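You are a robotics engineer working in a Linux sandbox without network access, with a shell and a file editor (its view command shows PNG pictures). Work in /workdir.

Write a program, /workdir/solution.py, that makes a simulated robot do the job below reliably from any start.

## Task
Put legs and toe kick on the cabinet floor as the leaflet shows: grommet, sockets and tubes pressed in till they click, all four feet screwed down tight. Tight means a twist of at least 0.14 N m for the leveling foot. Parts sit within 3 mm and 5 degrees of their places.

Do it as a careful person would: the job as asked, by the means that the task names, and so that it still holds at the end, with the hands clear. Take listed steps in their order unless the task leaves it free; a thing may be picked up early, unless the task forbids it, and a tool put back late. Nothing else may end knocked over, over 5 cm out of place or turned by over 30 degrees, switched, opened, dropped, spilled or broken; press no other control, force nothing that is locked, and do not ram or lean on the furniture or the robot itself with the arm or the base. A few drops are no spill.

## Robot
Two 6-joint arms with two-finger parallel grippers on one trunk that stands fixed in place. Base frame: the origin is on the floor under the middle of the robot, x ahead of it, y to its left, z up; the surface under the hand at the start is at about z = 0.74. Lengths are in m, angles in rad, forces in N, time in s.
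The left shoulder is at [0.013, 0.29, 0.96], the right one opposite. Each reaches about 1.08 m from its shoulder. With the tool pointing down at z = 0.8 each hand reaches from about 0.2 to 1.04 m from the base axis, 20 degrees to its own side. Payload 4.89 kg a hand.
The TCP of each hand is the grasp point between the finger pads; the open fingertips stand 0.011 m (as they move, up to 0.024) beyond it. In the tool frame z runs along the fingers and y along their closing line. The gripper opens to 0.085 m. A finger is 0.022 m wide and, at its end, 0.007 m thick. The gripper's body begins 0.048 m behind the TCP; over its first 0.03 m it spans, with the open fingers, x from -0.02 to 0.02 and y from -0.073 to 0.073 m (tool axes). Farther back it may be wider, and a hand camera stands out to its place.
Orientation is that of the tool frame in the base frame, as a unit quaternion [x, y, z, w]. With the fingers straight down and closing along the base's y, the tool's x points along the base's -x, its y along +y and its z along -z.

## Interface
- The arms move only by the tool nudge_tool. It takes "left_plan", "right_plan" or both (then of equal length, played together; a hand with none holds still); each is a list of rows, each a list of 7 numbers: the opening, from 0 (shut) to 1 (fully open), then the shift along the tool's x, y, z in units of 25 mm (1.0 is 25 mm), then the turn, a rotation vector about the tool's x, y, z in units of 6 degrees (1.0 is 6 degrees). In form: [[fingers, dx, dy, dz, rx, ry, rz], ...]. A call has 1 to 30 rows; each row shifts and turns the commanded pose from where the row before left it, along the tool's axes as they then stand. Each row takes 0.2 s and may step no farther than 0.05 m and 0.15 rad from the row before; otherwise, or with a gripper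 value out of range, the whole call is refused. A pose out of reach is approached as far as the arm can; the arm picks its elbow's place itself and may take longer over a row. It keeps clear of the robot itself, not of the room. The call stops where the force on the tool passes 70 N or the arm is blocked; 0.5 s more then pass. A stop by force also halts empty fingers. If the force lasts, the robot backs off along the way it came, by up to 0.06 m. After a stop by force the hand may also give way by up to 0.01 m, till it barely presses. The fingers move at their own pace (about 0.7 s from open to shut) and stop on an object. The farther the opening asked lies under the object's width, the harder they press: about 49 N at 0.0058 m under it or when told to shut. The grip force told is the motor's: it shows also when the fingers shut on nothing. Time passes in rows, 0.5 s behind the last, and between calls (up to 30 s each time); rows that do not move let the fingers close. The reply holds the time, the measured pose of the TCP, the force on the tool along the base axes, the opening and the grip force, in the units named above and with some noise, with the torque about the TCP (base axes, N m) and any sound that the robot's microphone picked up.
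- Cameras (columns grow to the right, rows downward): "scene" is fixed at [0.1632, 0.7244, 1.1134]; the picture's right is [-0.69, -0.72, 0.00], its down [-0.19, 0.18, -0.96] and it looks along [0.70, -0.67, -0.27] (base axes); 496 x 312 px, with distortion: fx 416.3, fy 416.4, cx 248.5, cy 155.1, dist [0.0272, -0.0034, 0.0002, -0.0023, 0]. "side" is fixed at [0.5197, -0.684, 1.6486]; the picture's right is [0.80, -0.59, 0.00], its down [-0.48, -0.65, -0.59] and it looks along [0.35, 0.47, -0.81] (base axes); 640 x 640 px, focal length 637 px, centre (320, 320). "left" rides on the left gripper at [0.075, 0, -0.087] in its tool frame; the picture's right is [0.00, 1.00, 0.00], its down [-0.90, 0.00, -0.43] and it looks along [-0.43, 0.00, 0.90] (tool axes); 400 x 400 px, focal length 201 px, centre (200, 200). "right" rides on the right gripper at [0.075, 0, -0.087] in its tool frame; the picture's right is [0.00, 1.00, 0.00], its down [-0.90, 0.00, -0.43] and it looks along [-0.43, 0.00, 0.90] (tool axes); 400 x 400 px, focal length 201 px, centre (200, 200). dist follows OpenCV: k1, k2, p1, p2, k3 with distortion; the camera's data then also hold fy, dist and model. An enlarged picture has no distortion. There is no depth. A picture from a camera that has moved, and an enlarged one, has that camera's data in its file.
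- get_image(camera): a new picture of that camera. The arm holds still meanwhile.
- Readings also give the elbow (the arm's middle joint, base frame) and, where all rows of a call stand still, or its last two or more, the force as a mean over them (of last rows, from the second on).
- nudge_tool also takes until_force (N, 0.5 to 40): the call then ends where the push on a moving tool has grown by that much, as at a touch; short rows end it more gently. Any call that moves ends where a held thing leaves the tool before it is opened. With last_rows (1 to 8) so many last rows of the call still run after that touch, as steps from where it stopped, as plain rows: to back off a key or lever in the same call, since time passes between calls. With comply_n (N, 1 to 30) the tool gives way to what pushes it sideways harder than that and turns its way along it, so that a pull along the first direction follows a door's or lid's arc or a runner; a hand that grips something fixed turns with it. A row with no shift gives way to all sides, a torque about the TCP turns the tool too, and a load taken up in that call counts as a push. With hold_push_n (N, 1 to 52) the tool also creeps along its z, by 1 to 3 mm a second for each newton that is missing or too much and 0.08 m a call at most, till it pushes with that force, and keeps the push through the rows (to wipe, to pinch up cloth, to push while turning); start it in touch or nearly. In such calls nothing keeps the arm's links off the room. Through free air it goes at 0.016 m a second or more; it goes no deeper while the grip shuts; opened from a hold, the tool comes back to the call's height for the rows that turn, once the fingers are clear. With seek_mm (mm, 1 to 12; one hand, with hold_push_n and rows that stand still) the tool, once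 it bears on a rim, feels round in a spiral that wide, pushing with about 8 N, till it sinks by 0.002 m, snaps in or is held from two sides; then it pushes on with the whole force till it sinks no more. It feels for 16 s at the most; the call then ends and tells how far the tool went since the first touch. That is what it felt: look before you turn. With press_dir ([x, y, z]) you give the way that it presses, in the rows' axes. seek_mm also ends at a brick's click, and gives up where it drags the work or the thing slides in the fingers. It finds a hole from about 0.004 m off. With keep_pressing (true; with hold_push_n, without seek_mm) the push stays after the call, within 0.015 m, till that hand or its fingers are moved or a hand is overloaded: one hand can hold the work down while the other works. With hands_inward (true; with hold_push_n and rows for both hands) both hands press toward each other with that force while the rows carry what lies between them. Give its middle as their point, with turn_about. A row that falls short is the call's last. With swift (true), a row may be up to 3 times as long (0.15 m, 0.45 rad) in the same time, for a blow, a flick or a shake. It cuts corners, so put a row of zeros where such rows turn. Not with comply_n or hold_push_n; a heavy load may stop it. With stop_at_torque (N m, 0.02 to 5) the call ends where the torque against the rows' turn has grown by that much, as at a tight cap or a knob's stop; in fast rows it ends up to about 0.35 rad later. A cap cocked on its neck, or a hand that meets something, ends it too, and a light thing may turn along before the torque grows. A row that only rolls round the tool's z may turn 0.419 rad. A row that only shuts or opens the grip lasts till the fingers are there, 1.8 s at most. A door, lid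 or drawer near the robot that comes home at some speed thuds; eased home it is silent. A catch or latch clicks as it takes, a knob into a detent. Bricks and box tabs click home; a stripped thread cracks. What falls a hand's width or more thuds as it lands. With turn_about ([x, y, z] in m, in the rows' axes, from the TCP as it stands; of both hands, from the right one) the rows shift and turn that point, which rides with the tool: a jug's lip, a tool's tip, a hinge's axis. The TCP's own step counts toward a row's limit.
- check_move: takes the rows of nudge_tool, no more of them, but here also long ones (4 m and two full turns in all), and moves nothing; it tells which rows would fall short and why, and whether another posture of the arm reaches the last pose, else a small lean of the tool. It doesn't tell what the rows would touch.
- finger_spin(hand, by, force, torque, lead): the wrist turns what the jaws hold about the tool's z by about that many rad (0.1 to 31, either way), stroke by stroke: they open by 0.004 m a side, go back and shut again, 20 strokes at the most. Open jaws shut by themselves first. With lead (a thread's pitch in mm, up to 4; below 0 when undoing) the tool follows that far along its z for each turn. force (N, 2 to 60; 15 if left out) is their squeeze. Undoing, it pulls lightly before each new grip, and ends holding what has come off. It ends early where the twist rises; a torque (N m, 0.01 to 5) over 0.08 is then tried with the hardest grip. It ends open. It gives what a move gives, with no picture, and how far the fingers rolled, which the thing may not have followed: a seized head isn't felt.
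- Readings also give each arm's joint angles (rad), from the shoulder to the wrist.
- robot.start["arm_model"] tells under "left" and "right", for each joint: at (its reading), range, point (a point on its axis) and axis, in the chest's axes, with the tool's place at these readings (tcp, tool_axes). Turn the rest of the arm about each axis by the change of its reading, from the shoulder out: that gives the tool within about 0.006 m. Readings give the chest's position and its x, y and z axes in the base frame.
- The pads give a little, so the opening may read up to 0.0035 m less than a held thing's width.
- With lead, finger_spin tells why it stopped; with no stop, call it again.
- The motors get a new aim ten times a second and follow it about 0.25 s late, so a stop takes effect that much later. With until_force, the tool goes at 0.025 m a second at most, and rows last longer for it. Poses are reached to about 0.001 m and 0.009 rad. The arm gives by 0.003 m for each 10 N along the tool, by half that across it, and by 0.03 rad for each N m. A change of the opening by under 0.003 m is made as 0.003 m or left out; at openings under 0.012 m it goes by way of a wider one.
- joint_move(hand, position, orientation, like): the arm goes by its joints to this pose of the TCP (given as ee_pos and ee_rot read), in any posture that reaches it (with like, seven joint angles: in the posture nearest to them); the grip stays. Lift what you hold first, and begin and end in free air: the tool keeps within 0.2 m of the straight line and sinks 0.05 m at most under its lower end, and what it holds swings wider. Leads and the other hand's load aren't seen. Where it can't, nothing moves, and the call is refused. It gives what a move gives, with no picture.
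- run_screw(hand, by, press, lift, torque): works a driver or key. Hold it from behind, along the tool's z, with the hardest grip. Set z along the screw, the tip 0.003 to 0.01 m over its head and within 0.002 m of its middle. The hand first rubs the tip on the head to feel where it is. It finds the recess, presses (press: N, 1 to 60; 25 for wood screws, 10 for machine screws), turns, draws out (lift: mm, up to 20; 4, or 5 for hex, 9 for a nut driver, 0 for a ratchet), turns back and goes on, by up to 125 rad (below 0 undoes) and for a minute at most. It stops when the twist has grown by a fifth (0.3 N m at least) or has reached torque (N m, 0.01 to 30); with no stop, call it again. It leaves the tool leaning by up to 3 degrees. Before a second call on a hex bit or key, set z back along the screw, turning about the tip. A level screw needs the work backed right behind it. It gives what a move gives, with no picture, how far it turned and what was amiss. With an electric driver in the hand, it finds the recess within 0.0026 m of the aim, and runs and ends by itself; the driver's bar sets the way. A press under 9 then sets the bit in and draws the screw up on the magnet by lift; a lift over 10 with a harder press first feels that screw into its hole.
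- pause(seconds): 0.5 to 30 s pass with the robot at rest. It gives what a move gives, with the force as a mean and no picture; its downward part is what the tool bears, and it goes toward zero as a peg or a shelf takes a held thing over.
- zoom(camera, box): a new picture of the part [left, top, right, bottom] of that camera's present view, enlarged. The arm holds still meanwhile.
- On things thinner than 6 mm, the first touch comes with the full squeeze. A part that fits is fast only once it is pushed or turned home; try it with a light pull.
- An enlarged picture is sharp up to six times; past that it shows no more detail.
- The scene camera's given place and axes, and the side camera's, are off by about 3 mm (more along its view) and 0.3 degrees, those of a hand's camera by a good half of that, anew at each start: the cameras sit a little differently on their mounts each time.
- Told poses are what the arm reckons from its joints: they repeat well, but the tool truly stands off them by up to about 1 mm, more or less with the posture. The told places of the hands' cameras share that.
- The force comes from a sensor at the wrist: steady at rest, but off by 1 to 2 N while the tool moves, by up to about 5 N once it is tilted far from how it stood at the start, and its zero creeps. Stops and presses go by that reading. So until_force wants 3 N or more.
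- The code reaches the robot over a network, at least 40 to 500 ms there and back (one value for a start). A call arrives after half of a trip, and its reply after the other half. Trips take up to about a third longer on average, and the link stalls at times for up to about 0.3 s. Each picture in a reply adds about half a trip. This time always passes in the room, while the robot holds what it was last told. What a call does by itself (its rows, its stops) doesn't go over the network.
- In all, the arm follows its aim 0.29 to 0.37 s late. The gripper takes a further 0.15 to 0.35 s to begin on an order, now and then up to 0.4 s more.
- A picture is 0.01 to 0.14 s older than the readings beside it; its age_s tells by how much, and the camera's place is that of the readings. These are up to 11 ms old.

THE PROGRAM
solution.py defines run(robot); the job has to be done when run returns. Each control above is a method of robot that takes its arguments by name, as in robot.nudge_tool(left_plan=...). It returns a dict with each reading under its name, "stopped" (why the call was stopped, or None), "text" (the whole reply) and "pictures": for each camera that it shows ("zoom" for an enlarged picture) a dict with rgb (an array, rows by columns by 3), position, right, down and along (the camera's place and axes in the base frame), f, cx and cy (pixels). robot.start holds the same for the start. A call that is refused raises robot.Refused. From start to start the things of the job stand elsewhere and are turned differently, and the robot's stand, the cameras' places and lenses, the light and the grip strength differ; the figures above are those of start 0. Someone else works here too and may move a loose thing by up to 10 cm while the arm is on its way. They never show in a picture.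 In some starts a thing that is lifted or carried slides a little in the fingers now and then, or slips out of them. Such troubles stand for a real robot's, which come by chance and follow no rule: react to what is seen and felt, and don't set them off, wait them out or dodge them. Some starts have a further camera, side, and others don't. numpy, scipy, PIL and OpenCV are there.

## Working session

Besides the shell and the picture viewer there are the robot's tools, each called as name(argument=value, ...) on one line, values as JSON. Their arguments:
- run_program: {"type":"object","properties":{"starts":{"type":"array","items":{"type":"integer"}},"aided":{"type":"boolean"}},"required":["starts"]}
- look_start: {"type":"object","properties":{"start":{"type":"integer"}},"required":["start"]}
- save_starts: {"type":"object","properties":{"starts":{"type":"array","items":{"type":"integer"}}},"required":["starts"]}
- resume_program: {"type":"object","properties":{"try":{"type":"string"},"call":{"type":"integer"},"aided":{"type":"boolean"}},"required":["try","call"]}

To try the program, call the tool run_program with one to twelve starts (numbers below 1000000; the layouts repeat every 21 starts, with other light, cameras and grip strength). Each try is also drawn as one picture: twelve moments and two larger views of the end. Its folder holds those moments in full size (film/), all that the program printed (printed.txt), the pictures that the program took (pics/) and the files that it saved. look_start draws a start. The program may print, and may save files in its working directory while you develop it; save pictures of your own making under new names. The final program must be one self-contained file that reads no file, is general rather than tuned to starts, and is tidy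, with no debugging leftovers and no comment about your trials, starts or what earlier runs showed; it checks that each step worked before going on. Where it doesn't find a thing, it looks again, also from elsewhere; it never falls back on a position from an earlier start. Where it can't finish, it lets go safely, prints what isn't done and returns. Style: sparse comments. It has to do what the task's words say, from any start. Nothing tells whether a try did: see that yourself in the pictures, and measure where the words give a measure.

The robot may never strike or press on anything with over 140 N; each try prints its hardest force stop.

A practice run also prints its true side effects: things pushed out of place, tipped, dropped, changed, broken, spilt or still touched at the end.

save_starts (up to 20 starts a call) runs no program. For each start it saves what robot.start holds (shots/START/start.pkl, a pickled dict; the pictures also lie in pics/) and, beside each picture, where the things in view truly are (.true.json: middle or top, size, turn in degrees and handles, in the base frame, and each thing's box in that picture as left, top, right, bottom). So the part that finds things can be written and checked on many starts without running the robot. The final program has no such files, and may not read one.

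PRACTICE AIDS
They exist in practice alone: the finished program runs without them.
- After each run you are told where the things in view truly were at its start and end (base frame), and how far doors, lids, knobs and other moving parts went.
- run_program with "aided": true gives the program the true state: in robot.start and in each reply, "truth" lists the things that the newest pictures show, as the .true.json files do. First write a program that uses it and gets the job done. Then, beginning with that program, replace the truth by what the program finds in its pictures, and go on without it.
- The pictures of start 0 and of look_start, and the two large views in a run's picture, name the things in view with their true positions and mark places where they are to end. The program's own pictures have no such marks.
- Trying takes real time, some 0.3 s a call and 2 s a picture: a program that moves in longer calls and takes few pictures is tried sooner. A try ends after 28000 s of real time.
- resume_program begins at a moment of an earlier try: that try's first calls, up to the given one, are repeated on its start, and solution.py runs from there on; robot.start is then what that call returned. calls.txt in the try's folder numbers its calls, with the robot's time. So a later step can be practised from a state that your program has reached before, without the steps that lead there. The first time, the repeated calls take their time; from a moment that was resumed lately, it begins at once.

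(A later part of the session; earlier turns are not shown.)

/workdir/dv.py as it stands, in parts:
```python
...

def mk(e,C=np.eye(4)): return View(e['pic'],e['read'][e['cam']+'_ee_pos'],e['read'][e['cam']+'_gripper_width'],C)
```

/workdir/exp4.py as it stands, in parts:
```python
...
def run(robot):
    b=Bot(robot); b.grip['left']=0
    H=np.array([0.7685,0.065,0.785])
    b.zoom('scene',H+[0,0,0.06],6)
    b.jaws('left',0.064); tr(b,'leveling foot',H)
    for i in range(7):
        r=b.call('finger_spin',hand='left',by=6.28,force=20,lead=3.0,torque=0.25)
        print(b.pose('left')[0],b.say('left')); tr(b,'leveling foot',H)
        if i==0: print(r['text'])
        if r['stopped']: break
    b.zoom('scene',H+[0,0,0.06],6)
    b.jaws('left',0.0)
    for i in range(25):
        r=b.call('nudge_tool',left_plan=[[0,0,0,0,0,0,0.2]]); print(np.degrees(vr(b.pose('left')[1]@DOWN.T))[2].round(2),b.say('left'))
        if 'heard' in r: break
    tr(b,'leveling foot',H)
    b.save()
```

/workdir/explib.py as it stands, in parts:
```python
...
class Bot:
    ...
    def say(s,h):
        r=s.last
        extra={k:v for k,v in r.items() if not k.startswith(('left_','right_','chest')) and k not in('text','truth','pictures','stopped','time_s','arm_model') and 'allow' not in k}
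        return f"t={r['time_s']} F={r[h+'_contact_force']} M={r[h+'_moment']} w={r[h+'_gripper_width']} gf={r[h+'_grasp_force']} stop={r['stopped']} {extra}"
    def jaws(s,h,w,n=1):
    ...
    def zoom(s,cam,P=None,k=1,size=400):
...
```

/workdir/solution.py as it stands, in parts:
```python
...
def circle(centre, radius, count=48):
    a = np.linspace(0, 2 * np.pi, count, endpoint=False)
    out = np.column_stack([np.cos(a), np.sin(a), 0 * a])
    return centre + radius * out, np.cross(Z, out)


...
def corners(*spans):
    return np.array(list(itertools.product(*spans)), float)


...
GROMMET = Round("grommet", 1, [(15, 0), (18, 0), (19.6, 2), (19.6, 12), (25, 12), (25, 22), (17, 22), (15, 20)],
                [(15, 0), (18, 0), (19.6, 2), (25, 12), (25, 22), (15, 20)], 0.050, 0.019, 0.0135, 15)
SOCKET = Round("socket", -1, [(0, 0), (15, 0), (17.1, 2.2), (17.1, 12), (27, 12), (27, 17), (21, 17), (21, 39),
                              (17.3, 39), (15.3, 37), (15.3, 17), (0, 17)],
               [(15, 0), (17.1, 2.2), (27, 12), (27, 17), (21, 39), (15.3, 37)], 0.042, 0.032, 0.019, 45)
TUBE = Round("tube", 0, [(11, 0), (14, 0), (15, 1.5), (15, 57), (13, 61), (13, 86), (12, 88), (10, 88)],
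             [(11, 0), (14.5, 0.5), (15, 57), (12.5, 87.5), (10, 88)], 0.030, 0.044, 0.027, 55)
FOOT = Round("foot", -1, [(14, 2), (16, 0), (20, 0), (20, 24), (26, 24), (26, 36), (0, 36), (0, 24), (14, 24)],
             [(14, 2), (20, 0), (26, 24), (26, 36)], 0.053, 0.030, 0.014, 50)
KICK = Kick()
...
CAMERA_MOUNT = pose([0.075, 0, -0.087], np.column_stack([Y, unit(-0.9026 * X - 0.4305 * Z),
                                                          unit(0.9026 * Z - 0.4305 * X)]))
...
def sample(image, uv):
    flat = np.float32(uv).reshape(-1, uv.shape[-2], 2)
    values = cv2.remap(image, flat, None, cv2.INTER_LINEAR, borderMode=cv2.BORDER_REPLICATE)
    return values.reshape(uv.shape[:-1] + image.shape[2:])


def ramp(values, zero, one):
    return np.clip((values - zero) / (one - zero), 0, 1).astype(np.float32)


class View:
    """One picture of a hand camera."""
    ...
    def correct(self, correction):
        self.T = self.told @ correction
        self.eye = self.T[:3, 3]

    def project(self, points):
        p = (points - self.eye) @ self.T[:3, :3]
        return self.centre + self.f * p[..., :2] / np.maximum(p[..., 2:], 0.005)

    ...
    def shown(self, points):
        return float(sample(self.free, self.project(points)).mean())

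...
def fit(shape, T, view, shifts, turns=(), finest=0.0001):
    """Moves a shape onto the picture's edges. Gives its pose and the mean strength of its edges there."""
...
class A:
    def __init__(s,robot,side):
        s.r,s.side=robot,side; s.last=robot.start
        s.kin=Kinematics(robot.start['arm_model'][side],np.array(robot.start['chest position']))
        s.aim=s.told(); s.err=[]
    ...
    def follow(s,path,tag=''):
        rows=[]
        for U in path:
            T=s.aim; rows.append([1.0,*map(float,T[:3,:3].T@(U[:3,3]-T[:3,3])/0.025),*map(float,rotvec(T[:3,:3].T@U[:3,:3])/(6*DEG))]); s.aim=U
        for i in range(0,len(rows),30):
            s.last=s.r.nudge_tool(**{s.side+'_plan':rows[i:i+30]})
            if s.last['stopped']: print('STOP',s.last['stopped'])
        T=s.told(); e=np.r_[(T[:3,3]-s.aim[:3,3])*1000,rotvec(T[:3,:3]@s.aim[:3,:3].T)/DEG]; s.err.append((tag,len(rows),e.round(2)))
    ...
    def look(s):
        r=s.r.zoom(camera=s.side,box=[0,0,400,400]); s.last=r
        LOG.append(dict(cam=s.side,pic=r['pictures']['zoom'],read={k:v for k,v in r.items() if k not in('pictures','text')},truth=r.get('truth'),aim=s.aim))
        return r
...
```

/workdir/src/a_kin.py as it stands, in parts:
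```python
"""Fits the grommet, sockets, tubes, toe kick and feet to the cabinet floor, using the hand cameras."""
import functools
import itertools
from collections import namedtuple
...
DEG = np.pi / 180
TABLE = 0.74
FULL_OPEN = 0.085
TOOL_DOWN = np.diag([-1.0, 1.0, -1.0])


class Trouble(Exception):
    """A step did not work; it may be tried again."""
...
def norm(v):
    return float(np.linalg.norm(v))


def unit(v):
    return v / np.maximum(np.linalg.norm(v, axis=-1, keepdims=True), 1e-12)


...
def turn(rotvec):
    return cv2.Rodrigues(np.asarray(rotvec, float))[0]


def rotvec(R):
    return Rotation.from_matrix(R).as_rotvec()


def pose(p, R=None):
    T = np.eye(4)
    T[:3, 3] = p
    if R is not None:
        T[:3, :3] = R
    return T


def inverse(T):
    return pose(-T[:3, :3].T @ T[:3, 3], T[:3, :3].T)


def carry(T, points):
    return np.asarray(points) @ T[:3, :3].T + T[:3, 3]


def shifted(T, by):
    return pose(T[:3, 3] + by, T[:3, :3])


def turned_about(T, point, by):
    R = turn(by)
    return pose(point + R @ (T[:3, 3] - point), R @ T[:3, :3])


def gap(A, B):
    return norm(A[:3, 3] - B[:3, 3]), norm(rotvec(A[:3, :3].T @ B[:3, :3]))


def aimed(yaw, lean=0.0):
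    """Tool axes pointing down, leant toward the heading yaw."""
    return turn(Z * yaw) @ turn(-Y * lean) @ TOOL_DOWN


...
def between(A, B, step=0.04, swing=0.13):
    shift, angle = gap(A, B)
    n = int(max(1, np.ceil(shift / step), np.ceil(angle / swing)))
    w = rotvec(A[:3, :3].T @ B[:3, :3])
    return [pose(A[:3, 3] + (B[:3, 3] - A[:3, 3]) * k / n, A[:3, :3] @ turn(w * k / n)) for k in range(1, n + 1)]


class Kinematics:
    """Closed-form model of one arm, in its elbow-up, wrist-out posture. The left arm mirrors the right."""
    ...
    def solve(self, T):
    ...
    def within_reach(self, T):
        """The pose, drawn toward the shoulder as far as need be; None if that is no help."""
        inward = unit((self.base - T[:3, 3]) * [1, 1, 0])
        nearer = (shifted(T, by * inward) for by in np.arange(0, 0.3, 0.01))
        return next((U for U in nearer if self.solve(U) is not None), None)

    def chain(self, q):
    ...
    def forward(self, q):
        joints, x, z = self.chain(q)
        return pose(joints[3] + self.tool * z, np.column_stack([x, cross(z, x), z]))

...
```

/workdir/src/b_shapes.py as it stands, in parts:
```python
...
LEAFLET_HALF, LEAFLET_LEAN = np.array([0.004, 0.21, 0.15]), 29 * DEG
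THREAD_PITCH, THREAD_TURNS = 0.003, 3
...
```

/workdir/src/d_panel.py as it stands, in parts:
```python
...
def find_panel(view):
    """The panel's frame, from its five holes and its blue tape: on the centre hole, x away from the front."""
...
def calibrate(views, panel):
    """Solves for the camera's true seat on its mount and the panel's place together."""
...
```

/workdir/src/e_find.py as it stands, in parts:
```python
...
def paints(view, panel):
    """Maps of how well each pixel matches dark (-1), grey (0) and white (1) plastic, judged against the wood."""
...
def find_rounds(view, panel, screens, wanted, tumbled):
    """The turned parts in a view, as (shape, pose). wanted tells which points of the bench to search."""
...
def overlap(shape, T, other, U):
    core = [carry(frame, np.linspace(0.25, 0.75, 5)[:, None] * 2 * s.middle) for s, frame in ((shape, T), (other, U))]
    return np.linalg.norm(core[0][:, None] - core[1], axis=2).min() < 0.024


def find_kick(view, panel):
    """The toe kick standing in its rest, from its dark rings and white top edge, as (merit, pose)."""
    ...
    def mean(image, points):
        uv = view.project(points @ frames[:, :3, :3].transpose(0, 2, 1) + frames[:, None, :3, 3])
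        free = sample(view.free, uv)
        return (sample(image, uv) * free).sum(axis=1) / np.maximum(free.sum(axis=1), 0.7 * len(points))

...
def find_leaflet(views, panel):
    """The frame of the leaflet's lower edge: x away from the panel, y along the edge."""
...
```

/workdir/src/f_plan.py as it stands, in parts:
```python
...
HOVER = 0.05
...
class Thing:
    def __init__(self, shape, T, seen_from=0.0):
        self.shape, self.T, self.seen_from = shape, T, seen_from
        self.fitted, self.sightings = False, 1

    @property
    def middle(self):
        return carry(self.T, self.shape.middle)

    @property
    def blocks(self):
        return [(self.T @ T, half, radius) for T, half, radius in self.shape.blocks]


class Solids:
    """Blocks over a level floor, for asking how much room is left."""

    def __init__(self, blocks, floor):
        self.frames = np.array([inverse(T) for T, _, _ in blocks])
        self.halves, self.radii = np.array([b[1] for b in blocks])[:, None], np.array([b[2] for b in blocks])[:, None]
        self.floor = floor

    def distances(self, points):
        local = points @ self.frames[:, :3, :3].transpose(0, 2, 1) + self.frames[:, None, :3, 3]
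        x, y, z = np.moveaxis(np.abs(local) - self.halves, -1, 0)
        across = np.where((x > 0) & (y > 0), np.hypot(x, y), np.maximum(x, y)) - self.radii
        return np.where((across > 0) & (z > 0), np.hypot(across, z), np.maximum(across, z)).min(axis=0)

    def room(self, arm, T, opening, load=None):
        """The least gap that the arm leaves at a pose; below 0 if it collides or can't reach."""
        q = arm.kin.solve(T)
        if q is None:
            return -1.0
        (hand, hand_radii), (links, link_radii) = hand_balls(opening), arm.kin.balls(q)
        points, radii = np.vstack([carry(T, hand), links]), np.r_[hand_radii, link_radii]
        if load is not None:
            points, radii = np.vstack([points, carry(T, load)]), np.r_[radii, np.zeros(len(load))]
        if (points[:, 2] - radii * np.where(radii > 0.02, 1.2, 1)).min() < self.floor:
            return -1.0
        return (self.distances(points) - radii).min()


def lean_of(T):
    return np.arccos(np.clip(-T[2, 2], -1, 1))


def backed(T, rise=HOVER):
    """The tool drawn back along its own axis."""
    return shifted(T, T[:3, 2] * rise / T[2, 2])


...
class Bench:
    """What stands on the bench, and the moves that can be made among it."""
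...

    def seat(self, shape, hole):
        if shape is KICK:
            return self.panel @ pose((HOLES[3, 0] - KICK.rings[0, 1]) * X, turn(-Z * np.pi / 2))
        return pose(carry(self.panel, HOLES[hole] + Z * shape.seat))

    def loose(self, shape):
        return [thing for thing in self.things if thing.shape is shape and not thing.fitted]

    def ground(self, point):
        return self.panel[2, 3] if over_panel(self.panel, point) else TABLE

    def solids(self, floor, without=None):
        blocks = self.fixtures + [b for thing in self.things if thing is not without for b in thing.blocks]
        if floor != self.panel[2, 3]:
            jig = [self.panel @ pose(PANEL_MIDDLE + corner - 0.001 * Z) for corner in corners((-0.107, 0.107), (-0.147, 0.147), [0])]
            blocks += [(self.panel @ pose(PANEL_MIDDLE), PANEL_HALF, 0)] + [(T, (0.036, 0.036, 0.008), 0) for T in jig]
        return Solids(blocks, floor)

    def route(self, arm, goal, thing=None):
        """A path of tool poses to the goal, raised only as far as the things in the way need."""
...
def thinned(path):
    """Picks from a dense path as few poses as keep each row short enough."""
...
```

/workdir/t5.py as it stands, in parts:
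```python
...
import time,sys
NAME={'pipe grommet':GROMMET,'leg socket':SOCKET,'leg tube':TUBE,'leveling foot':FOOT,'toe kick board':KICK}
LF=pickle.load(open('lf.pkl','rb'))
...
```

```bash
cd /workdir; cat > src/g_arm.py <<'E'


# ---------------------------------------------------------------- moving

class Lost(Trouble):
    """The held part has left the fingers."""


class Arm:
    """One arm. It keeps track of its commanded pose, aim, since rows are steps from there."""

    def __init__(self, robot, side):
        self.robot, self.side, self.reading = robot, side, robot.start
        self.kin = Kinematics(robot.start["arm_model"][side], np.array(robot.start["chest position"]))
        self.outward = 1 if side == "left" else -1
        self.aim, self.opening, self.correction = self.tool, FULL_OPEN, np.eye(4)
        self.load, self.hold, self.clicked = None, None, False

    def read(self, name):
        return np.array(self.reading[f"{self.side}_{name}"], float)

    @property
    def tool(self):
        return pose(self.read("ee_pos"), Rotation.from_quat(self.read("ee_rot")).as_matrix())

    @property
    def force(self):
        return self.read("contact_force")

    @property
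    def width(self):
        return float(self.read("gripper_width"))

    def take(self, reply):
        self.reading = reply
        self.clicked |= any(sound in str(reply.get("heard")) for sound in ("snap", "click"))

    def check_load(self):
        if self.load and self.width < self.load.shape.width - 0.008:
            raise Lost(f"the {self.load.shape.name} slipped out of the fingers")

    def follow(self, path, **stops):
        """Runs through tool poses, one a row. Tells whether it got to the end without a stop."""
        for first in range(0, len(path), 30):
            piece = [self.aim] + path[first:first + 30]
            steps = [inverse(A) @ B for A, B in zip(piece, piece[1:])]
            rows = [[min(1, self.opening / FULL_OPEN), *(S[:3, 3] / 0.025).tolist(), *(rotvec(S[:3, :3]) / (6 * DEG)).tolist()]
                    for S in steps]
            self.take(self.robot.nudge_tool(**{self.side + "_plan": rows}, **stops))
            self.aim = piece[-1]
            if self.reading["stopped"]:
                self.aim = self.tool
            self.check_load()
            if self.reading["stopped"]:
                return False
        return True

    def glide(self, path):
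        """Follows a path through free air, and eases aim toward the pose that was reached."""
        if not self.follow(path):
            raise Trouble(f"the {self.side} arm was stopped: {self.reading['stopped']}")
        shift, angle = gap(self.aim, self.tool)
        far = shift > 0.002 or angle > 0.015
        self.aim = self.tool if far else between(self.aim, self.tool, shift / 3.5 + 1e-9)[0]

    def straight(self, goal, step=0.02):
        self.glide(between(self.aim, goal, step))

    def feel(self, goal, force):
        """Moves slowly toward the goal; tells whether it got there without a touch."""
        return self.follow(between(self.aim, goal, 0.005), until_force=force)

    def jaws(self, opening):
        if opening > 0 and self.load and opening > self.load.shape.width:
            self.load = None
        self.opening = opening
        self.follow([self.aim])

    def rest(self):
        self.take(self.robot.pause(seconds=0.5))
        self.check_load()

    def look(self):
        self.rest()
        picture = self.robot.zoom(camera=self.side, box=[0, 0, 400, 400])["pictures"]["zoom"]
        return View(picture, self.read("ee_pos"), self.width, self.correction)

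    def press(self, base, most=52):
        """Pushes down harder step by step until a click is heard, then takes the load off again."""
        for _ in range(12):
            push = self.force[2] - base[2]
            if self.clicked or push > most - 3:
                break
            if not self.follow(between(self.aim, shifted(self.aim, -Z * GIVE * min(10, most - push)), 0.002)):
                break
        self.unload(base)

    def unload(self, base):
        for _ in range(4):
            push = self.force[2] - base[2]
            if push < 4:
                break
            self.follow(between(self.aim, shifted(self.aim, Z * GIVE * 0.8 * (push - 1)), 0.004))
E
cat > src/h_job.py <<'E'


# ---------------------------------------------------------------- the job

# Places to look from, for the left hand: x, y, z, heading and lean in degrees. The right hand mirrors them.
OVERVIEW = [(0.76, 0.42, 1.05, 0, 0), (0.92, 0.36, 1.02, 0, 15), (0.78, 0.2, 1.05, 0, 0)]
ELSEWHERE = [(0.66, 0.3, 1.02, 0, 0), (0.7, 0.02, 1.05, 0, 0), (0.8, 0.28, 1.02, 90, 0), (0.9, 0.5, 1.0, 0, 15),
             (0.8, 0.4, 1.02, -90, 0), (0.92, 0.15, 1.02, 0, 20), (0.66, 0.55, 1.02, 0, 0), (0.8, 0.1, 1.02, -90, 0)]
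PANEL_VIEWS = [(0, 0), (0, 25), (80, 0), (-90, 0), (-100, -25), (-170, -20)]
STEPS = [(GROMMET, [0]), (SOCKET, [1, 2, 3, 4]), (TUBE, [1, 2, 3, 4]), (KICK, [0]), (FOOT, [1, 2, 3, 4])]


class Job:
    def __init__(self, robot):
        self.arms = [Arm(robot, "left"), Arm(robot, "right")]
        self.bench, self.tumbled = None, False
        self.to_do = [(shape, hole) for shape, holes in STEPS for hole in holes]

    # ---- getting about

    def travel(self, arm, goal):
        for other in self.arms:
            if other is not arm and other.aim[1, 3] * other.outward < 0.35:
                self.park(other)
        if self.bench:
            arm.glide(self.bench.route(arm, goal, arm.load))
        else:
            joints = np.linspace(arm.kin.solve(arm.aim), arm.kin.solve(goal), 150)
            arm.glide(thinned([arm.kin.forward(q) for q in joints]))

    def park(self, arm):
        goal = pose([0.58, 0.5 * arm.outward, 1.03], aimed(0))
        arm.glide(self.bench.route(arm, goal) if self.bench else between(arm.aim, goal))

    def look_from(self, arm, x, y, z, heading, lean):
        T = pose([x, y * arm.outward, z], aimed(heading * arm.outward * DEG, lean * DEG))
        self.travel(arm, arm.kin.within_reach(T))
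        return arm.look()

    def look_at(self, arm, point, distance, heading=0.0, lean=0.0):
        R = aimed(heading, lean)
        T = arm.kin.within_reach(pose(point - R @ (distance * unit(Z - 0.2 * X) + CAMERA_MOUNT[:3, 3]), R))
        if T is None:
            raise Trouble("no pose to look from")
        self.travel(arm, T)
        return arm.look()

    # ---- finding things

    def survey(self):
        """Finds the panel, calibrates both cameras on it, and finds the leaflet and the parts."""
        panel, overviews, closeups, panels = None, [], [], []
        for arm in self.arms:
            views = [self.look_from(arm, *place) for place in OVERVIEW]
            further = (self.look_from(arm, *place) for place in ELSEWHERE[1:])
            found = (find_panel(view) for view in itertools.chain(views[::-1], further))
            panel = next((T for T in found if T is not None), None) if panel is None else panel
            if panel is None:
                raise Trouble("the panel was not found")
            near = [self.look_at(arm, panel[:3, 3], 0.29, heading * arm.outward * DEG, lean * DEG)
                    for heading, lean in PANEL_VIEWS]
            arm.correction, panel = calibrate(near, panel)
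            for view in views + near:
                view.correct(arm.correction)
            overviews, closeups, panels = overviews + views, closeups + near, panels + [panel]
            self.travel(arm, pose([0.58, 0.5 * arm.outward, 1.03], aimed(0)))
        self.bench = Bench(between(*panels, gap(*panels)[0] / 1.5 + 1e-9)[0], self.arms)
        self.bench.add_leaflet(find_leaflet(overviews + closeups, self.bench.panel)[1])
        self.find_toe_kick(overviews)
        for view in overviews + closeups[::6]:
            self.notice(view)
        self.search(self.all_found)
        self.bench.known_ground += [thing.middle for thing in self.bench.things if thing.sightings > 1]

    def find_toe_kick(self, views):
        further = (self.look_from(arm, *place) for arm in self.arms for place in ELSEWHERE)
        for view in itertools.chain(views, further):
            score, T = find_kick(view, self.bench.panel)
            if score > 2.5:
                self.bench.things.append(Thing(KICK, T))
                self.bench.fixtures.append((T @ pose(0.006 * Z), (0.09, 0.03, 0.014), 0))
                return
        raise Trouble("the toe kick was not found")

    def all_found(self):
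        wanted = [shape for shape, _ in self.to_do if shape is not KICK]
        return all(len(self.bench.loose(shape)) >= wanted.count(shape) for shape in wanted)

    def search(self, enough, near=None):
        """Looks over the bench from one place after another until enough has been found."""
        for arm in sorted(self.arms, key=lambda arm: 0 if near is None else -arm.outward * near[1]):
            for place in ELSEWHERE + OVERVIEW:
                if enough():
                    return
                with contextlib.suppress(Trouble):
                    self.notice(self.look_from(arm, *place))

    def notice(self, view, near=None):
        """Brings the list of loose parts up to date with a view."""
        bench = self.bench
        fixed = [thing for thing in bench.things if thing.fitted or thing.shape is KICK]
        screens = bench.screens + [points for thing in fixed for points in thing.screens]

        def wanted(point):
            return near is None or norm((point - near)[:2]) < 0.17

        known = [thing for thing in bench.things if thing not in fixed]
        for shape, T, _ in find_rounds(view, bench.panel, screens, wanted, self.tumbled):
            seen = Thing(shape, T, norm(carry(T, shape.middle) - view.eye))
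            if bench.solids(TABLE, *known).distances(seen.middle[None])[0] < 0.008:
                continue
            same = [thing for thing in known if overlap(shape, T, thing.shape, thing.T)]
            if not same:
                bench.things.append(seen)
                known.append(seen)
                continue
            thing = min(same, key=lambda thing: (thing.shape is not shape, norm(thing.middle - seen.middle)))
            thing.sightings += thing.shape is shape
            if seen.seen_from < max(thing.seen_from, 0.25) or norm(thing.middle - seen.middle) > 0.015:
                thing.shape, thing.T, thing.seen_from = shape, T, seen.seen_from
            thing.last_view = view
        plastic = np.maximum.reduce(list(paints(view, bench.panel).values()))
        for thing in known:
            outline = carry(thing.T, thing.shape.middle + 0.7 * (thing.shape.hull - thing.shape.middle))
            if view.shown(outline) > 0.9 and sample(plastic, view.project(outline)).mean() < 0.3:
                bench.things.remove(thing)

    def confirm(self, move):
        """Looks at a part from just above it. Gives the pose to take it from, or None if it needs a new plan."""
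        arm, thing, before = move.arm, move.thing, move.thing.T
        shape, view = thing.shape, arm.look()
        if shape is KICK:
            T, strength = fit(KICK, before, view, [0.008 * X, 0.008 * Y], [0.05 * Z])
            if strength < 0.7:
                raise Trouble("the toe kick is not where it was")
            thing.T = T
        else:
            self.notice(view, thing.middle)
            if thing.last_view is not view and thing in self.bench.things:
                self.bench.things.remove(thing)
            if thing not in self.bench.things or thing.shape is not shape:
                return None
        shift, angle = gap(before @ pose(shape.middle), thing.T @ pose(shape.middle))
        pick = thing.T @ inverse(before) @ move.pick
        solids = self.bench.solids(self.bench.ground(thing.middle), thing)
        room = min(solids.room(arm, T, move.grasp.opening) for T in (pick, backed(pick, 0.02), shifted(pick, Z * HOVER)))
        return pick if shift < 0.012 and angle < 0.2 and room > 0.002 else None

    # ---- handling

    def pick_up(self, move):
        arm, thing = move.arm, move.thing
        arm.opening = FULL_OPEN
        self.travel(arm, backed(move.pick))
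        pick = self.confirm(move)
        if pick is None:
            return False
        arm.opening = move.grasp.opening
        arm.glide(between(arm.aim, backed(pick)) + [backed(pick)] * 2)
        arm.feel(pick, 7)
        if gap(arm.tool, pick)[0] > 0.002:
            arm.straight(backed(pick))
            raise Trouble(f"the hand met something on its way to the {thing.shape.name}")
        arm.jaws(0)
        arm.rest()
        if abs(arm.width - (thing.shape.width - 0.001)) > 0.003:
            arm.jaws(move.grasp.opening)
            arm.straight(backed(pick))
            raise Trouble(f"the fingers did not close on the {thing.shape.name}")
        arm.load, arm.hold = thing, inverse(move.grasp.tool)
        arm.straight(shifted(pick, Z * HOVER), 0.01)
        return True

    def check_hold(self, arm):
        """Finds how the part really sits in the fingers."""
        shape, view = arm.load.shape, arm.look()
        T, (x, y, z) = view.tool @ arm.hold, view.tool[:3, :3].T
        close, as_held = fit(shape, T, view, [0.0006 * x, 0.0006 * z], [0.01 * y])
        moved, as_moved = fit(shape, T, view, [0.012 * x, 0.012 * z], [0.22 * y])
        self.debug = view, T, close, as_held, moved, as_moved
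        if as_moved > as_held + 0.05:
            arm.hold = inverse(view.tool) @ moved

    def carry_over(self, move, rise):
        """Brings the held part to hover over its goal. Gives the tool's pose for the part at the goal."""
        arm, goal = move.arm, move.put @ inverse(move.grasp.tool)
        self.travel(arm, shifted(goal @ inverse(arm.hold), Z * rise))
        self.check_hold(arm)
        return goal @ inverse(arm.hold)

    def let_go(self, arm, opening):
        arm.jaws(opening)
        arm.aim = arm.tool
        arm.straight(backed(arm.aim), 0.0125)

    def put_down(self, move):
        arm, thing = move.arm, move.thing
        put = self.carry_over(move, HOVER)
        arm.straight(shifted(put, 0.012 * Z))
        base = arm.force
        arm.feel(shifted(put, -0.006 * Z), 4)
        arm.unload(base)
        thing.T, thing.seen_from = move.goal, 1.0
        self.let_go(arm, move.grasp.opening)

    def lower_in(self, arm, put, entry):
        """Lowers the held part into its seat; tells whether it has passed the seat's mouth."""
        above = shifted(put, Z * (entry + 0.005))
        arm.straight(above)
        miss = (above - arm.tool)[:3, 3] * [1, 1, 0]
        base = arm.force
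        arm.follow([shifted(arm.aim, miss)])
        for force in (5, 7, 9):
            arm.feel(shifted(arm.aim, Z * (put[2, 3] - 0.002 - force * GIVE - arm.aim[2, 3])), force)
            if arm.tool[2, 3] - put[2, 3] < min(0.006, entry - 0.006):
                return True, base
            aside = (arm.force - base) * [1, 1, 0]
            arm.follow([shifted(arm.aim, 0.0008 * unit(aside) * ramp(norm(aside), 0.7, 2))])
        return False, base

    def insert(self, move):
        arm, thing, shape = move.arm, move.thing, move.thing.shape
        arm.clicked = False
        offsets = [np.zeros(3)] * 2 + [*circle(Z * 0, 0.0025, 6)[0], *circle(Z * 0, 0.005, 8)[0]]
        for offset in offsets:
            put = shifted(self.carry_over(move, shape.entry + 0.025), offset)
            entered, base = self.lower_in(arm, put, shape.entry)
            if entered:
                break
            arm.straight(shifted(put, Z * (shape.entry + 0.025)), 0.01)
        else:
            raise Trouble(f"the {shape.name} would not go into its seat")
        if shape in (KICK, FOOT):
            arm.unload(base)
        else:
            arm.press(base)
        thing.T, thing.fitted = move.goal, True
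        self.let_go(arm, move.grasp.opening)

    def screw(self, foot):
        plan = self.bench.stroke(foot)
        if plan is None:
            raise Trouble("no arm can turn the foot")
        arm, grasp, start, stroke = plan
        centre, turned = foot.T[:3, 3], 0.0

        def at(angle):
            return shifted(turned_about(start, centre, -Z * angle), -Z * THREAD_PITCH * min(3.2, (turned + angle) / (2 * np.pi)))

        arm.opening = grasp.opening
        self.travel(arm, backed(start, 0.03))
        if not arm.feel(start, 7):
            raise Trouble("the hand met something on its way to the foot")
        while turned < 2 * np.pi * (THREAD_TURNS + 2):
            arm.jaws(FOOT.width - 0.005)
            arm.rest()
            base, angles = arm.read("moment")[2], [0.0]
            while angles[-1] < stroke:
                near_end = turned + angles[-1] > 2 * np.pi * (THREAD_TURNS - 0.2)
                angles.append(min(stroke, angles[-1] + (0.02 if near_end else 0.14)))
            if not arm.follow([at(a) for a in angles[1:]], stop_at_torque=0.25):
                for _ in range(6):
                    arm.rest()
                    if arm.read("moment")[2] - base > 0.3:
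                        foot.T = shifted(foot.T, -Z * THREAD_PITCH * THREAD_TURNS)
                        self.let_go(arm, grasp.opening)
                        return
                    arm.follow([turned_about(arm.aim, centre, -Z * 0.01)])
            arm.jaws(grasp.opening)
            back = [shifted(turned_about(arm.aim, centre, Z * a), Z * 0) for a in np.linspace(0, stroke, 2 + int(stroke / 0.14))[1:]]
            turned += stroke
            arm.glide(back + [at(0)])
        self.let_go(arm, grasp.opening)
        raise Trouble("the foot did not come tight")

    def fit_part(self, shape, hole):
        goal = self.bench.seat(shape, hole)
        for _ in range(8):
            move = self.bench.plan(self.bench.loose(shape), goal)
            if move is None:
                raise Trouble(f"no {shape.name} was found within reach")
            if not self.pick_up(move):
                continue
            if not move.final:
                self.put_down(move)
                continue
            self.insert(move)
            if shape is FOOT:
                self.screw(move.thing)
            return
        raise Trouble(f"the {shape.name} could not be brought to its place")

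    def work(self):
        self.survey()
        while self.to_do:
            self.fit_part(*self.to_do[0])
            self.to_do.pop(0)
        for arm in self.arms:
            self.park(arm)


def run(robot):
    Job(robot).work()
E
python3 - <<'E'
s=open('src/f_plan.py').read()
s=s.replace("def solids(self, floor, without=None):","def solids(self, floor, *without):").replace("if thing is not without for","if thing not in without for")
s=s.replace("self.fitted, self.sightings = False, 1","self.fitted, self.sightings, self.last_view = False, 1, None")
s=s.replace('''

class Solids:''','''
    @property
    def screens(self):
        """Groups of points whose hulls hide what lies behind the thing."""
        return [carry(T, corners(*zip(-half - [r, r, 0], half + [r, r, 0]))) for T, half, r in self.blocks]


class Solids:''')
s=s.replace('''    def seat(self, shape, hole):''','''    def add_leaflet(self, edge):
        sheet = edge @ pose(Z * 0, turn(Y * LEAFLET_LEAN)) @ pose(Z * LEAFLET_HALF[2])
        half = LEAFLET_HALF + 0.015 * Y
        self.fixtures.append((sheet, half, 0))
        self.screens.append(np.vstack([carry(sheet, corners(*zip(-half, half))),
                                       carry(edge, corners([0.2], (-half[1], half[1]), [0]))]))

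    def seat(self, shape, hole):''')
open('src/f_plan.py','w').write(s)
s=open('src/a_kin.py').read()
s=s.replace("import functools\n","import contextlib\nimport functools\n").replace("FULL_OPEN = 0.085\n","FULL_OPEN = 0.085\nGIVE = 0.00055  # m that the arm yields for each N of downward push\n")
open('src/a_kin.py','w').write(s)
E
cat > devwrap.py <<'E'

# ======== development wrapper ========
import pickle, traceback, time
np.set_printoptions(precision=4, suppress=True, linewidth=200)
DEV = dict(log=[], f=None, job=None, depth=0, t=0)
NAMES = {'pipe grommet': GROMMET, 'leg socket': SOCKET, 'leg tube': TUBE, 'leveling foot': FOOT, 'toe kick board': KICK}
def dlog(*a):
    DEV['f'].write(f"[{DEV['t']:6.1f} #{DEV['n']}] " + '  ' * DEV['depth'] + ' '.join(str(x) for x in a) + '\n'); DEV['f'].flush()
def mm(v): return (np.asarray(v) * 1000).round(1)
class Spy:
    def __init__(s, r): s.r = r; s.start = r.start; s.Refused = r.Refused; DEV['n'] = 0
    def __getattr__(s, name):
        def call(**k):
            r = getattr(s.r, name)(**k); DEV['n'] += 1
            DEV['t'] = r.get('time_s', DEV['t'])
            if r.get('truth'): DEV['truth'] = r['truth']
            if name == 'nudge_tool':
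                h = 'left' if 'left_plan' in k else 'right'; rows = k[h + '_plan']
                extra = {x: y for x, y in k.items() if not x.endswith('_plan')}
                dlog('.', h[0], len(rows), f"o={rows[0][0]*85:.0f}", extra or '', r[h + '_ee_pos'], 'F', r[h + '_contact_force'], 'M', r[h + '_moment'], 'w', r[h + '_gripper_width'], r[h + '_grasp_force'], ('HEARD ' + str(r['heard'])) if 'heard' in r else '', (r['stopped'] or '')[:110])
            elif 'heard' in r: dlog('HEARD', r['heard'])
            if name == 'zoom': DEV['pic'] = r['pictures']['zoom']
            return r
        return call
def true_near(shape, p):
    T = [t for t in DEV.get('truth') or [] if NAMES.get(t['name']) is shape]
    if not T: return ''
    t = min(T, key=lambda t: norm(np.array(t['centre']) - p))
    return f"TRUE d={mm(np.array(t['centre']) - p)} yaw={t['yaw']} tilt={t['tilt']}"
def centre_of(shape, T): return carry(T, [0, 0.026, 0.0375] if shape is KICK else shape.middle)
def trace(cls, name, before=None, after=None):
    f = getattr(cls, name)
    def g(self, *a, **k):
        dlog(name.upper(), before(self, *a) if before else ''); DEV['depth'] += 1
        try: r = f(self, *a, **k)
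        except Exception as e:
            dlog('!!', type(e).__name__, e); raise
        finally: DEV['depth'] -= 1
        if after: dlog('=', name, after(self, r, *a))
        return r
    setattr(cls, name, g)
def show_things(job): return '\n' + '\n'.join(f"      {t.shape.name} {t.middle.round(4)} axis {t.T[:3,2].round(2)} n={t.sightings} {'fitted' if t.fitted else ''}" for t in job.bench.things)
def show_move(m): return 'None' if m is None else f"{m.arm.side} {m.thing.shape.name} at {m.thing.middle.round(3)} cost {m.cost:.1f} lean {lean_of(m.pick)/DEG:.0f}>{lean_of(m.put)/DEG:.0f} open {m.grasp.opening} to {m.goal[:3,3].round(4)} final={m.final}"
def show_hold(job, r, arm):
    view, T, close, a, moved, b = job.debug; sh = arm.load.shape; R = view.tool[:3, :3]
    d = lambda U: f"{mm(R.T @ (centre_of(sh, U) - centre_of(sh, T)))} {rotvec(U[:3,:3] @ T[:3,:3].T) @ R[:,1] / DEG:.1f}deg"
    return f"close {d(close)} {a:.2f} moved {d(moved)} {b:.2f} {true_near(sh, centre_of(sh, view.tool @ arm.hold))}"
_look = Arm.look
def look(self):
    v = _look(self); dlog('LOOK', len(DEV['log']))
    p = dict(DEV['pic']); p['rgb'] = cv2.imencode('.png', p['rgb'])[1]
    DEV['log'].append(dict(cam=self.side, pic=p, read={k: x for k, x in self.reading.items() if k not in ('pictures', 'text', 'truth')}, truth=DEV.get('truth'), C=self.correction, n=DEV['n'],
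                           load=self.load and self.load.shape.name, hold=self.hold, panel=DEV['job'].bench and DEV['job'].bench.panel,
                           things=[(t.shape.name, t.T, t.fitted) for t in DEV['job'].bench.things] if DEV['job'].bench else []))
    return v
Arm.look = look
trace(Job, 'survey', after=lambda j, r: f"panel {j.bench.panel[:3,3]} leaflet {j.bench.fixtures[0][0][:3,3]}" + show_things(j))
trace(Bench, 'plan', after=lambda b, m, *a: show_move(m))
trace(Job, 'confirm', after=lambda j, r, m: f"{'ok' if r is not None else 'REPLAN'} {m.thing.middle.round(4)} {true_near(m.thing.shape, centre_of(m.thing.shape, m.thing.T))}")
trace(Job, 'check_hold', after=show_hold)
trace(Job, 'lower_in', before=lambda j, a, put, e: f"put {put[:3,3].round(4)}", after=lambda j, r, a, put, e: f"{r[0]} off {mm(a.tool[:3,3]-put[:3,3])}")
trace(Job, 'insert', after=lambda j, r, m: f"clicked={m.arm.clicked}")
for n in ('pick_up', 'put_down', 'screw', 'search', 'recover', 'press_home', 'inspect'):
    if hasattr(Job, n): trace(Job, n)
trace(Arm, 'press')
_init = Job.__init__
def init(self, robot): DEV['job'] = self; _init(self, robot)
Job.__init__ = init
_run = run
def run(robot):
    DEV['f'] = open('trace.txt', 'w')
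    try: _run(Spy(robot))
    except Exception as e:
        dlog(traceback.format_exc()); print('CRASH', repr(e))
    print('left to do', len(DEV['job'].to_do))
    pickle.dump(dict(log=DEV['log'], model=robot.start['arm_model'], chest=robot.start['chest position']), open('log.pkl', 'wb'))
E
cat > mk.sh <<'E'
#!/bin/sh
cd /workdir; if [ "$1" = final ]; then cat src/*.py > solution.py; else cat src/*.py devwrap.py > solution.py; fi; python3 -c "import solution"; rm -rf __pycache__
E
chmod +x mk.sh; ./mk.sh
```

```text
(no output)
```

run_program(starts=[0,2,3,9], aided=true)

```text
start 0: the program ran to its end; ended at 604 s after 361 calls; force stops 0; side effects: none; picture: runs/010_start0/film.png
truly, at the start (base frame, m): toe kick board middle [0.805, 0.221, 0.785], turned 0.0 degrees; pipe grommet middle [0.695, -0.471, 0.751], turned 176.0 degrees; leg socket middle [0.644, -0.297, 0.759], turned -22.0 degrees; leg socket middle [1.062, -0.386, 0.759], turned 106.0 degrees; leg socket middle [0.802, -0.317, 0.759], turned 146.0 degrees; leg socket middle [0.811, -0.46, 0.759], turned 140.0 degrees; leg tube middle [1.019, -0.507, 0.755], turned 105.0 degrees; leg tube middle [0.717, -0.356, 0.755], turned -83.0 degrees; leg tube middle [0.911, -0.456, 0.755], turned -147.0 degrees; leg tube middle [0.912, -0.318, 0.755], turned 87.0 degrees; leveling foot middle [0.875, 0.453, 0.758], turned -41.0 degrees; leveling foot middle [0.652, 0.103, 0.758], turned -12.0 degrees; leveling foot middle [0.846, 0.313, 0.758], turned 47.0 degrees; leveling foot middle [0.746, 0.402, 0.758], turned -103.0 degrees; slotted rest middle [0.805, 0.195, 0.754], turned 0.0 degrees; cabinet floor panel middle [0.825, -0.05, 0.749], turned -90.0 degrees
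truly, at the end (base frame, m): toe kick board middle [0.804, 0.221, 0.786], turned 0.0 degrees; pipe grommet middle [0.835, -0.051, 0.757], turned -137.0 degrees; leg socket middle [0.9, 0.065, 0.766], turned 8.0 degrees; leg socket middle [0.771, -0.166, 0.766], turned 117.0 degrees; leg socket middle [0.901, -0.165, 0.766], turned 156.0 degrees; leg socket middle [0.77, 0.064, 0.766], turned 176.0 degrees; leg tube middle [0.77, 0.064, 0.807], turned -135.0 degrees; leg tube middle [0.9, 0.065, 0.807], turned -160.0 degrees; leg tube middle [0.901, -0.165, 0.807], turned -170.0 degrees; leg tube middle [0.771, -0.166, 0.807], turned -159.0 degrees; leveling foot middle [0.875, 0.453, 0.758], turned -41.0 degrees; leveling foot middle [0.652, 0.103, 0.758], turned -12.0 degrees; leveling foot middle [0.846, 0.313, 0.758], turned 47.0 degrees; leveling foot middle [0.746, 0.402, 0.758], turned -103.0 degrees; slotted rest middle [0.805, 0.195, 0.754], turned 0.0 degrees; cabinet floor panel middle [0.826, -0.051, 0.749], turned -90.0 degrees
CRASH Lost('the toe kick slipped out of the fingers')
left to do 5

start 2: the program ran to its end; ended at 469 s after 263 calls; force stops 0; side effects: none; picture: runs/010_start2/film.png
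truly, at the start (base frame, m): toe kick board middle [0.903, 0.248, 0.785], turned -2.0 degrees; pipe grommet middle [1.064, -0.345, 0.751], turned 81.0 degrees; leg socket middle [0.98, -0.257, 0.759], turned 179.0 degrees; leg socket middle [0.702, -0.019, 0.759], turned 32.0 degrees; leg socket middle [0.802, -0.248, 0.759], turned 7.0 degrees; leg socket middle [0.889, -0.267, 0.759], turned 162.0 degrees; leg tube middle [0.678, -0.122, 0.755], turned 30.0 degrees; leg tube middle [0.712, -0.229, 0.755], turned -48.0 degrees; leg tube middle [0.942, -0.417, 0.755], turned -32.0 degrees; leg tube middle [0.77, -0.476, 0.755], turned -122.0 degrees; leveling foot middle [0.702, 0.119, 0.758], turned -31.0 degrees; leveling foot middle [0.762, 0.365, 0.758], turned 140.0 degrees; leveling foot middle [0.757, 0.474, 0.758], turned 120.0 degrees; leveling foot middle [0.95, 0.409, 0.758], turned -65.0 degrees; slotted rest middle [0.902, 0.221, 0.754], turned -2.0 degrees; cabinet floor panel middle [0.875, 0.0, 0.749], turned -90.0 degrees
truly, at the end (base frame, m): toe kick board middle [0.903, 0.248, 0.785], turned -2.0 degrees; pipe grommet middle [0.885, 0.0, 0.757], turned 93.0 degrees; leg socket middle [0.819, -0.115, 0.766], turned 180.0 degrees; leg socket middle [0.95, 0.115, 0.766], turned 41.0 degrees; leg socket middle [0.82, 0.115, 0.766], turned 32.0 degrees; leg socket middle [0.949, -0.115, 0.766], turned 172.0 degrees; leg tube middle [0.95, 0.115, 0.807], turned -150.0 degrees; leg tube middle [0.949, -0.115, 0.807], turned -170.0 degrees; leg tube middle [0.851, -0.305, 0.755], turned 106.0 degrees; leg tube middle [0.889, -0.497, 0.755], turned -163.0 degrees; leveling foot middle [0.702, 0.119, 0.758], turned -31.0 degrees; leveling foot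 middle [0.762, 0.365, 0.758], turned 140.0 degrees; leveling foot middle [0.757, 0.474, 0.758], turned 120.0 degrees; leveling foot middle [0.95, 0.409, 0.758], turned -65.0 degrees; cabinet floor panel middle [0.875, 0.0, 0.749], turned -90.0 degrees
CRASH Lost('the tube slipped out of the fingers')
left to do 7

start 3: the program ran to its end; ended at 360 s after 204 calls; force stops 0; side effects: cl leg1 is still touched; picture: runs/010_start3/film.png
truly, at the start (base frame, m): toe kick board middle [0.866, 0.195, 0.785], turned -5.0 degrees; pipe grommet middle [0.982, -0.49, 0.751], turned 33.0 degrees; leg socket middle [0.72, -0.316, 0.759], turned -121.0 degrees; leg socket middle [0.705, -0.16, 0.759], turned -99.0 degrees; leg socket middle [0.913, -0.263, 0.759], turned 78.0 degrees; leg socket middle [0.819, -0.289, 0.759], turned 43.0 degrees; leg tube middle [0.772, -0.451, 0.755], turned -172.0 degrees; leg tube middle [0.926, -0.36, 0.755], turned -80.0 degrees; leg tube middle [0.834, -0.577, 0.755], turned -52.0 degrees; leg tube middle [0.848, -0.385, 0.755], turned 39.0 degrees; leveling foot middle [0.736, 0.415, 0.758], turned -147.0 degrees; leveling foot middle [0.778, 0.311, 0.758], turned 37.0 degrees; leveling foot middle [0.893, 0.301, 0.758], turned 34.0 degrees; leveling foot middle [1.064, 0.358, 0.758], turned -19.0 degrees; slotted rest middle [0.863, 0.168, 0.754], turned -5.0 degrees
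truly, at the end (base frame, m): toe kick board middle [0.866, 0.195, 0.785], turned -5.0 degrees; pipe grommet middle [0.886, -0.05, 0.757], turned 63.0 degrees; leg socket middle [0.821, 0.065, 0.766], turned -100.0 degrees; leg socket middle [0.951, 0.065, 0.766], turned -80.0 degrees; leg socket middle [0.821, -0.165, 0.766], turned 48.0 degrees; leg socket middle [0.951, -0.165, 0.766], turned 52.0 degrees; leg tube middle [0.957, 0.093, 0.846], turned -119.0 degrees; leg tube middle [0.926, -0.36, 0.755], turned -80.0 degrees; leg tube middle [0.834, -0.577, 0.755], turned -52.0 degrees; leg tube middle [0.848, -0.385, 0.755], turned 39.0 degrees; leveling foot middle [0.736, 0.415, 0.758], turned -147.0 degrees; leveling foot middle [0.778, 0.311, 0.758], turned 37.0 degrees; leveling foot middle [0.893, 0.301, 0.758], turned 34.0 degrees; leveling foot middle [1.064, 0.358, 0.758], turned -19.0 degrees; slotted rest middle [0.863, 0.168, 0.754], turned -5.0 degrees; cabinet floor panel middle [0.876, -0.05, 0.749], turned -90.0 degrees
CRASH Trouble('the right arm was stopped: stopped in row 2 (right hand): the arm was blocked (forearm on something outside); the commanded pose is now the measured one')
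left to do 9

start 9: the program ran to its end; ended at 381 s after 223 calls; force stops 0; side effects: cl leg4 is still touched; cl socket3 is still touched; picture: runs/010_start9/film.png
truly, at the start (base frame, m): toe kick board middle [0.805, 0.321, 0.785], turned 0.0 degrees; pipe grommet middle [0.953, -0.269, 0.751], turned -119.0 degrees; leg socket middle [0.643, -0.089, 0.759], turned 39.0 degrees; leg socket middle [0.65, 0.035, 0.759], turned 40.0 degrees; leg socket middle [0.841, -0.315, 0.759], turned -113.0 degrees; leg socket middle [0.695, -0.396, 0.759], turned 128.0 degrees; leg tube middle [0.811, -0.388, 0.755], turned 175.0 degrees; leg tube middle [0.68, -0.285, 0.755], turned 154.0 degrees; leg tube middle [0.838, -0.174, 0.755], turned 45.0 degrees; leg tube middle [1.048, -0.43, 0.755], turned 156.0 degrees; leveling foot middle [0.915, 0.522, 0.758], turned 100.0 degrees; leveling foot middle [0.762, 0.43, 0.758], turned -124.0 degrees; leveling foot middle [0.881, 0.413, 0.758], turned 126.0 degrees; leveling foot middle [0.657, 0.51, 0.758], turned -115.0 degrees; slotted rest middle [0.805, 0.295, 0.754], turned 0.0 degrees
truly, at the end (base frame, m): toe kick board middle [0.805, 0.321, 0.785], turned 0.0 degrees; pipe grommet middle [0.836, 0.051, 0.757], turned -93.0 degrees; leg socket middle [0.771, 0.166, 0.766], turned 49.0 degrees; leg socket middle [0.901, 0.166, 0.766], turned 50.0 degrees; leg socket middle [0.771, -0.064, 0.766], turned -90.0 degrees; leg socket middle [0.901, -0.064, 0.766], turned 151.0 degrees; leg tube middle [0.811, -0.388, 0.755], turned 175.0 degrees; leg tube middle [0.68, -0.285, 0.755], turned 154.0 degrees; leg tube middle [0.838, -0.174, 0.755], turned 45.0 degrees; leg tube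 middle [0.917, 0.19, 0.844], turned -119.0 degrees; leveling foot middle [0.915, 0.522, 0.758], turned 100.0 degrees; leveling foot middle [0.762, 0.43, 0.758], turned -124.0 degrees; leveling foot middle [0.881, 0.413, 0.758], turned 126.0 degrees; leveling foot middle [0.657, 0.51, 0.758], turned -115.0 degrees; cabinet floor panel middle [0.827, 0.051, 0.749], turned -90.0 degrees; slotted rest middle [0.805, 0.295, 0.754], turned 0.0 degrees
CRASH Trouble('the right arm was stopped: stopped in row 2 (right hand): the arm was blocked; the commanded pose is now the measured one')
left to do 9
```

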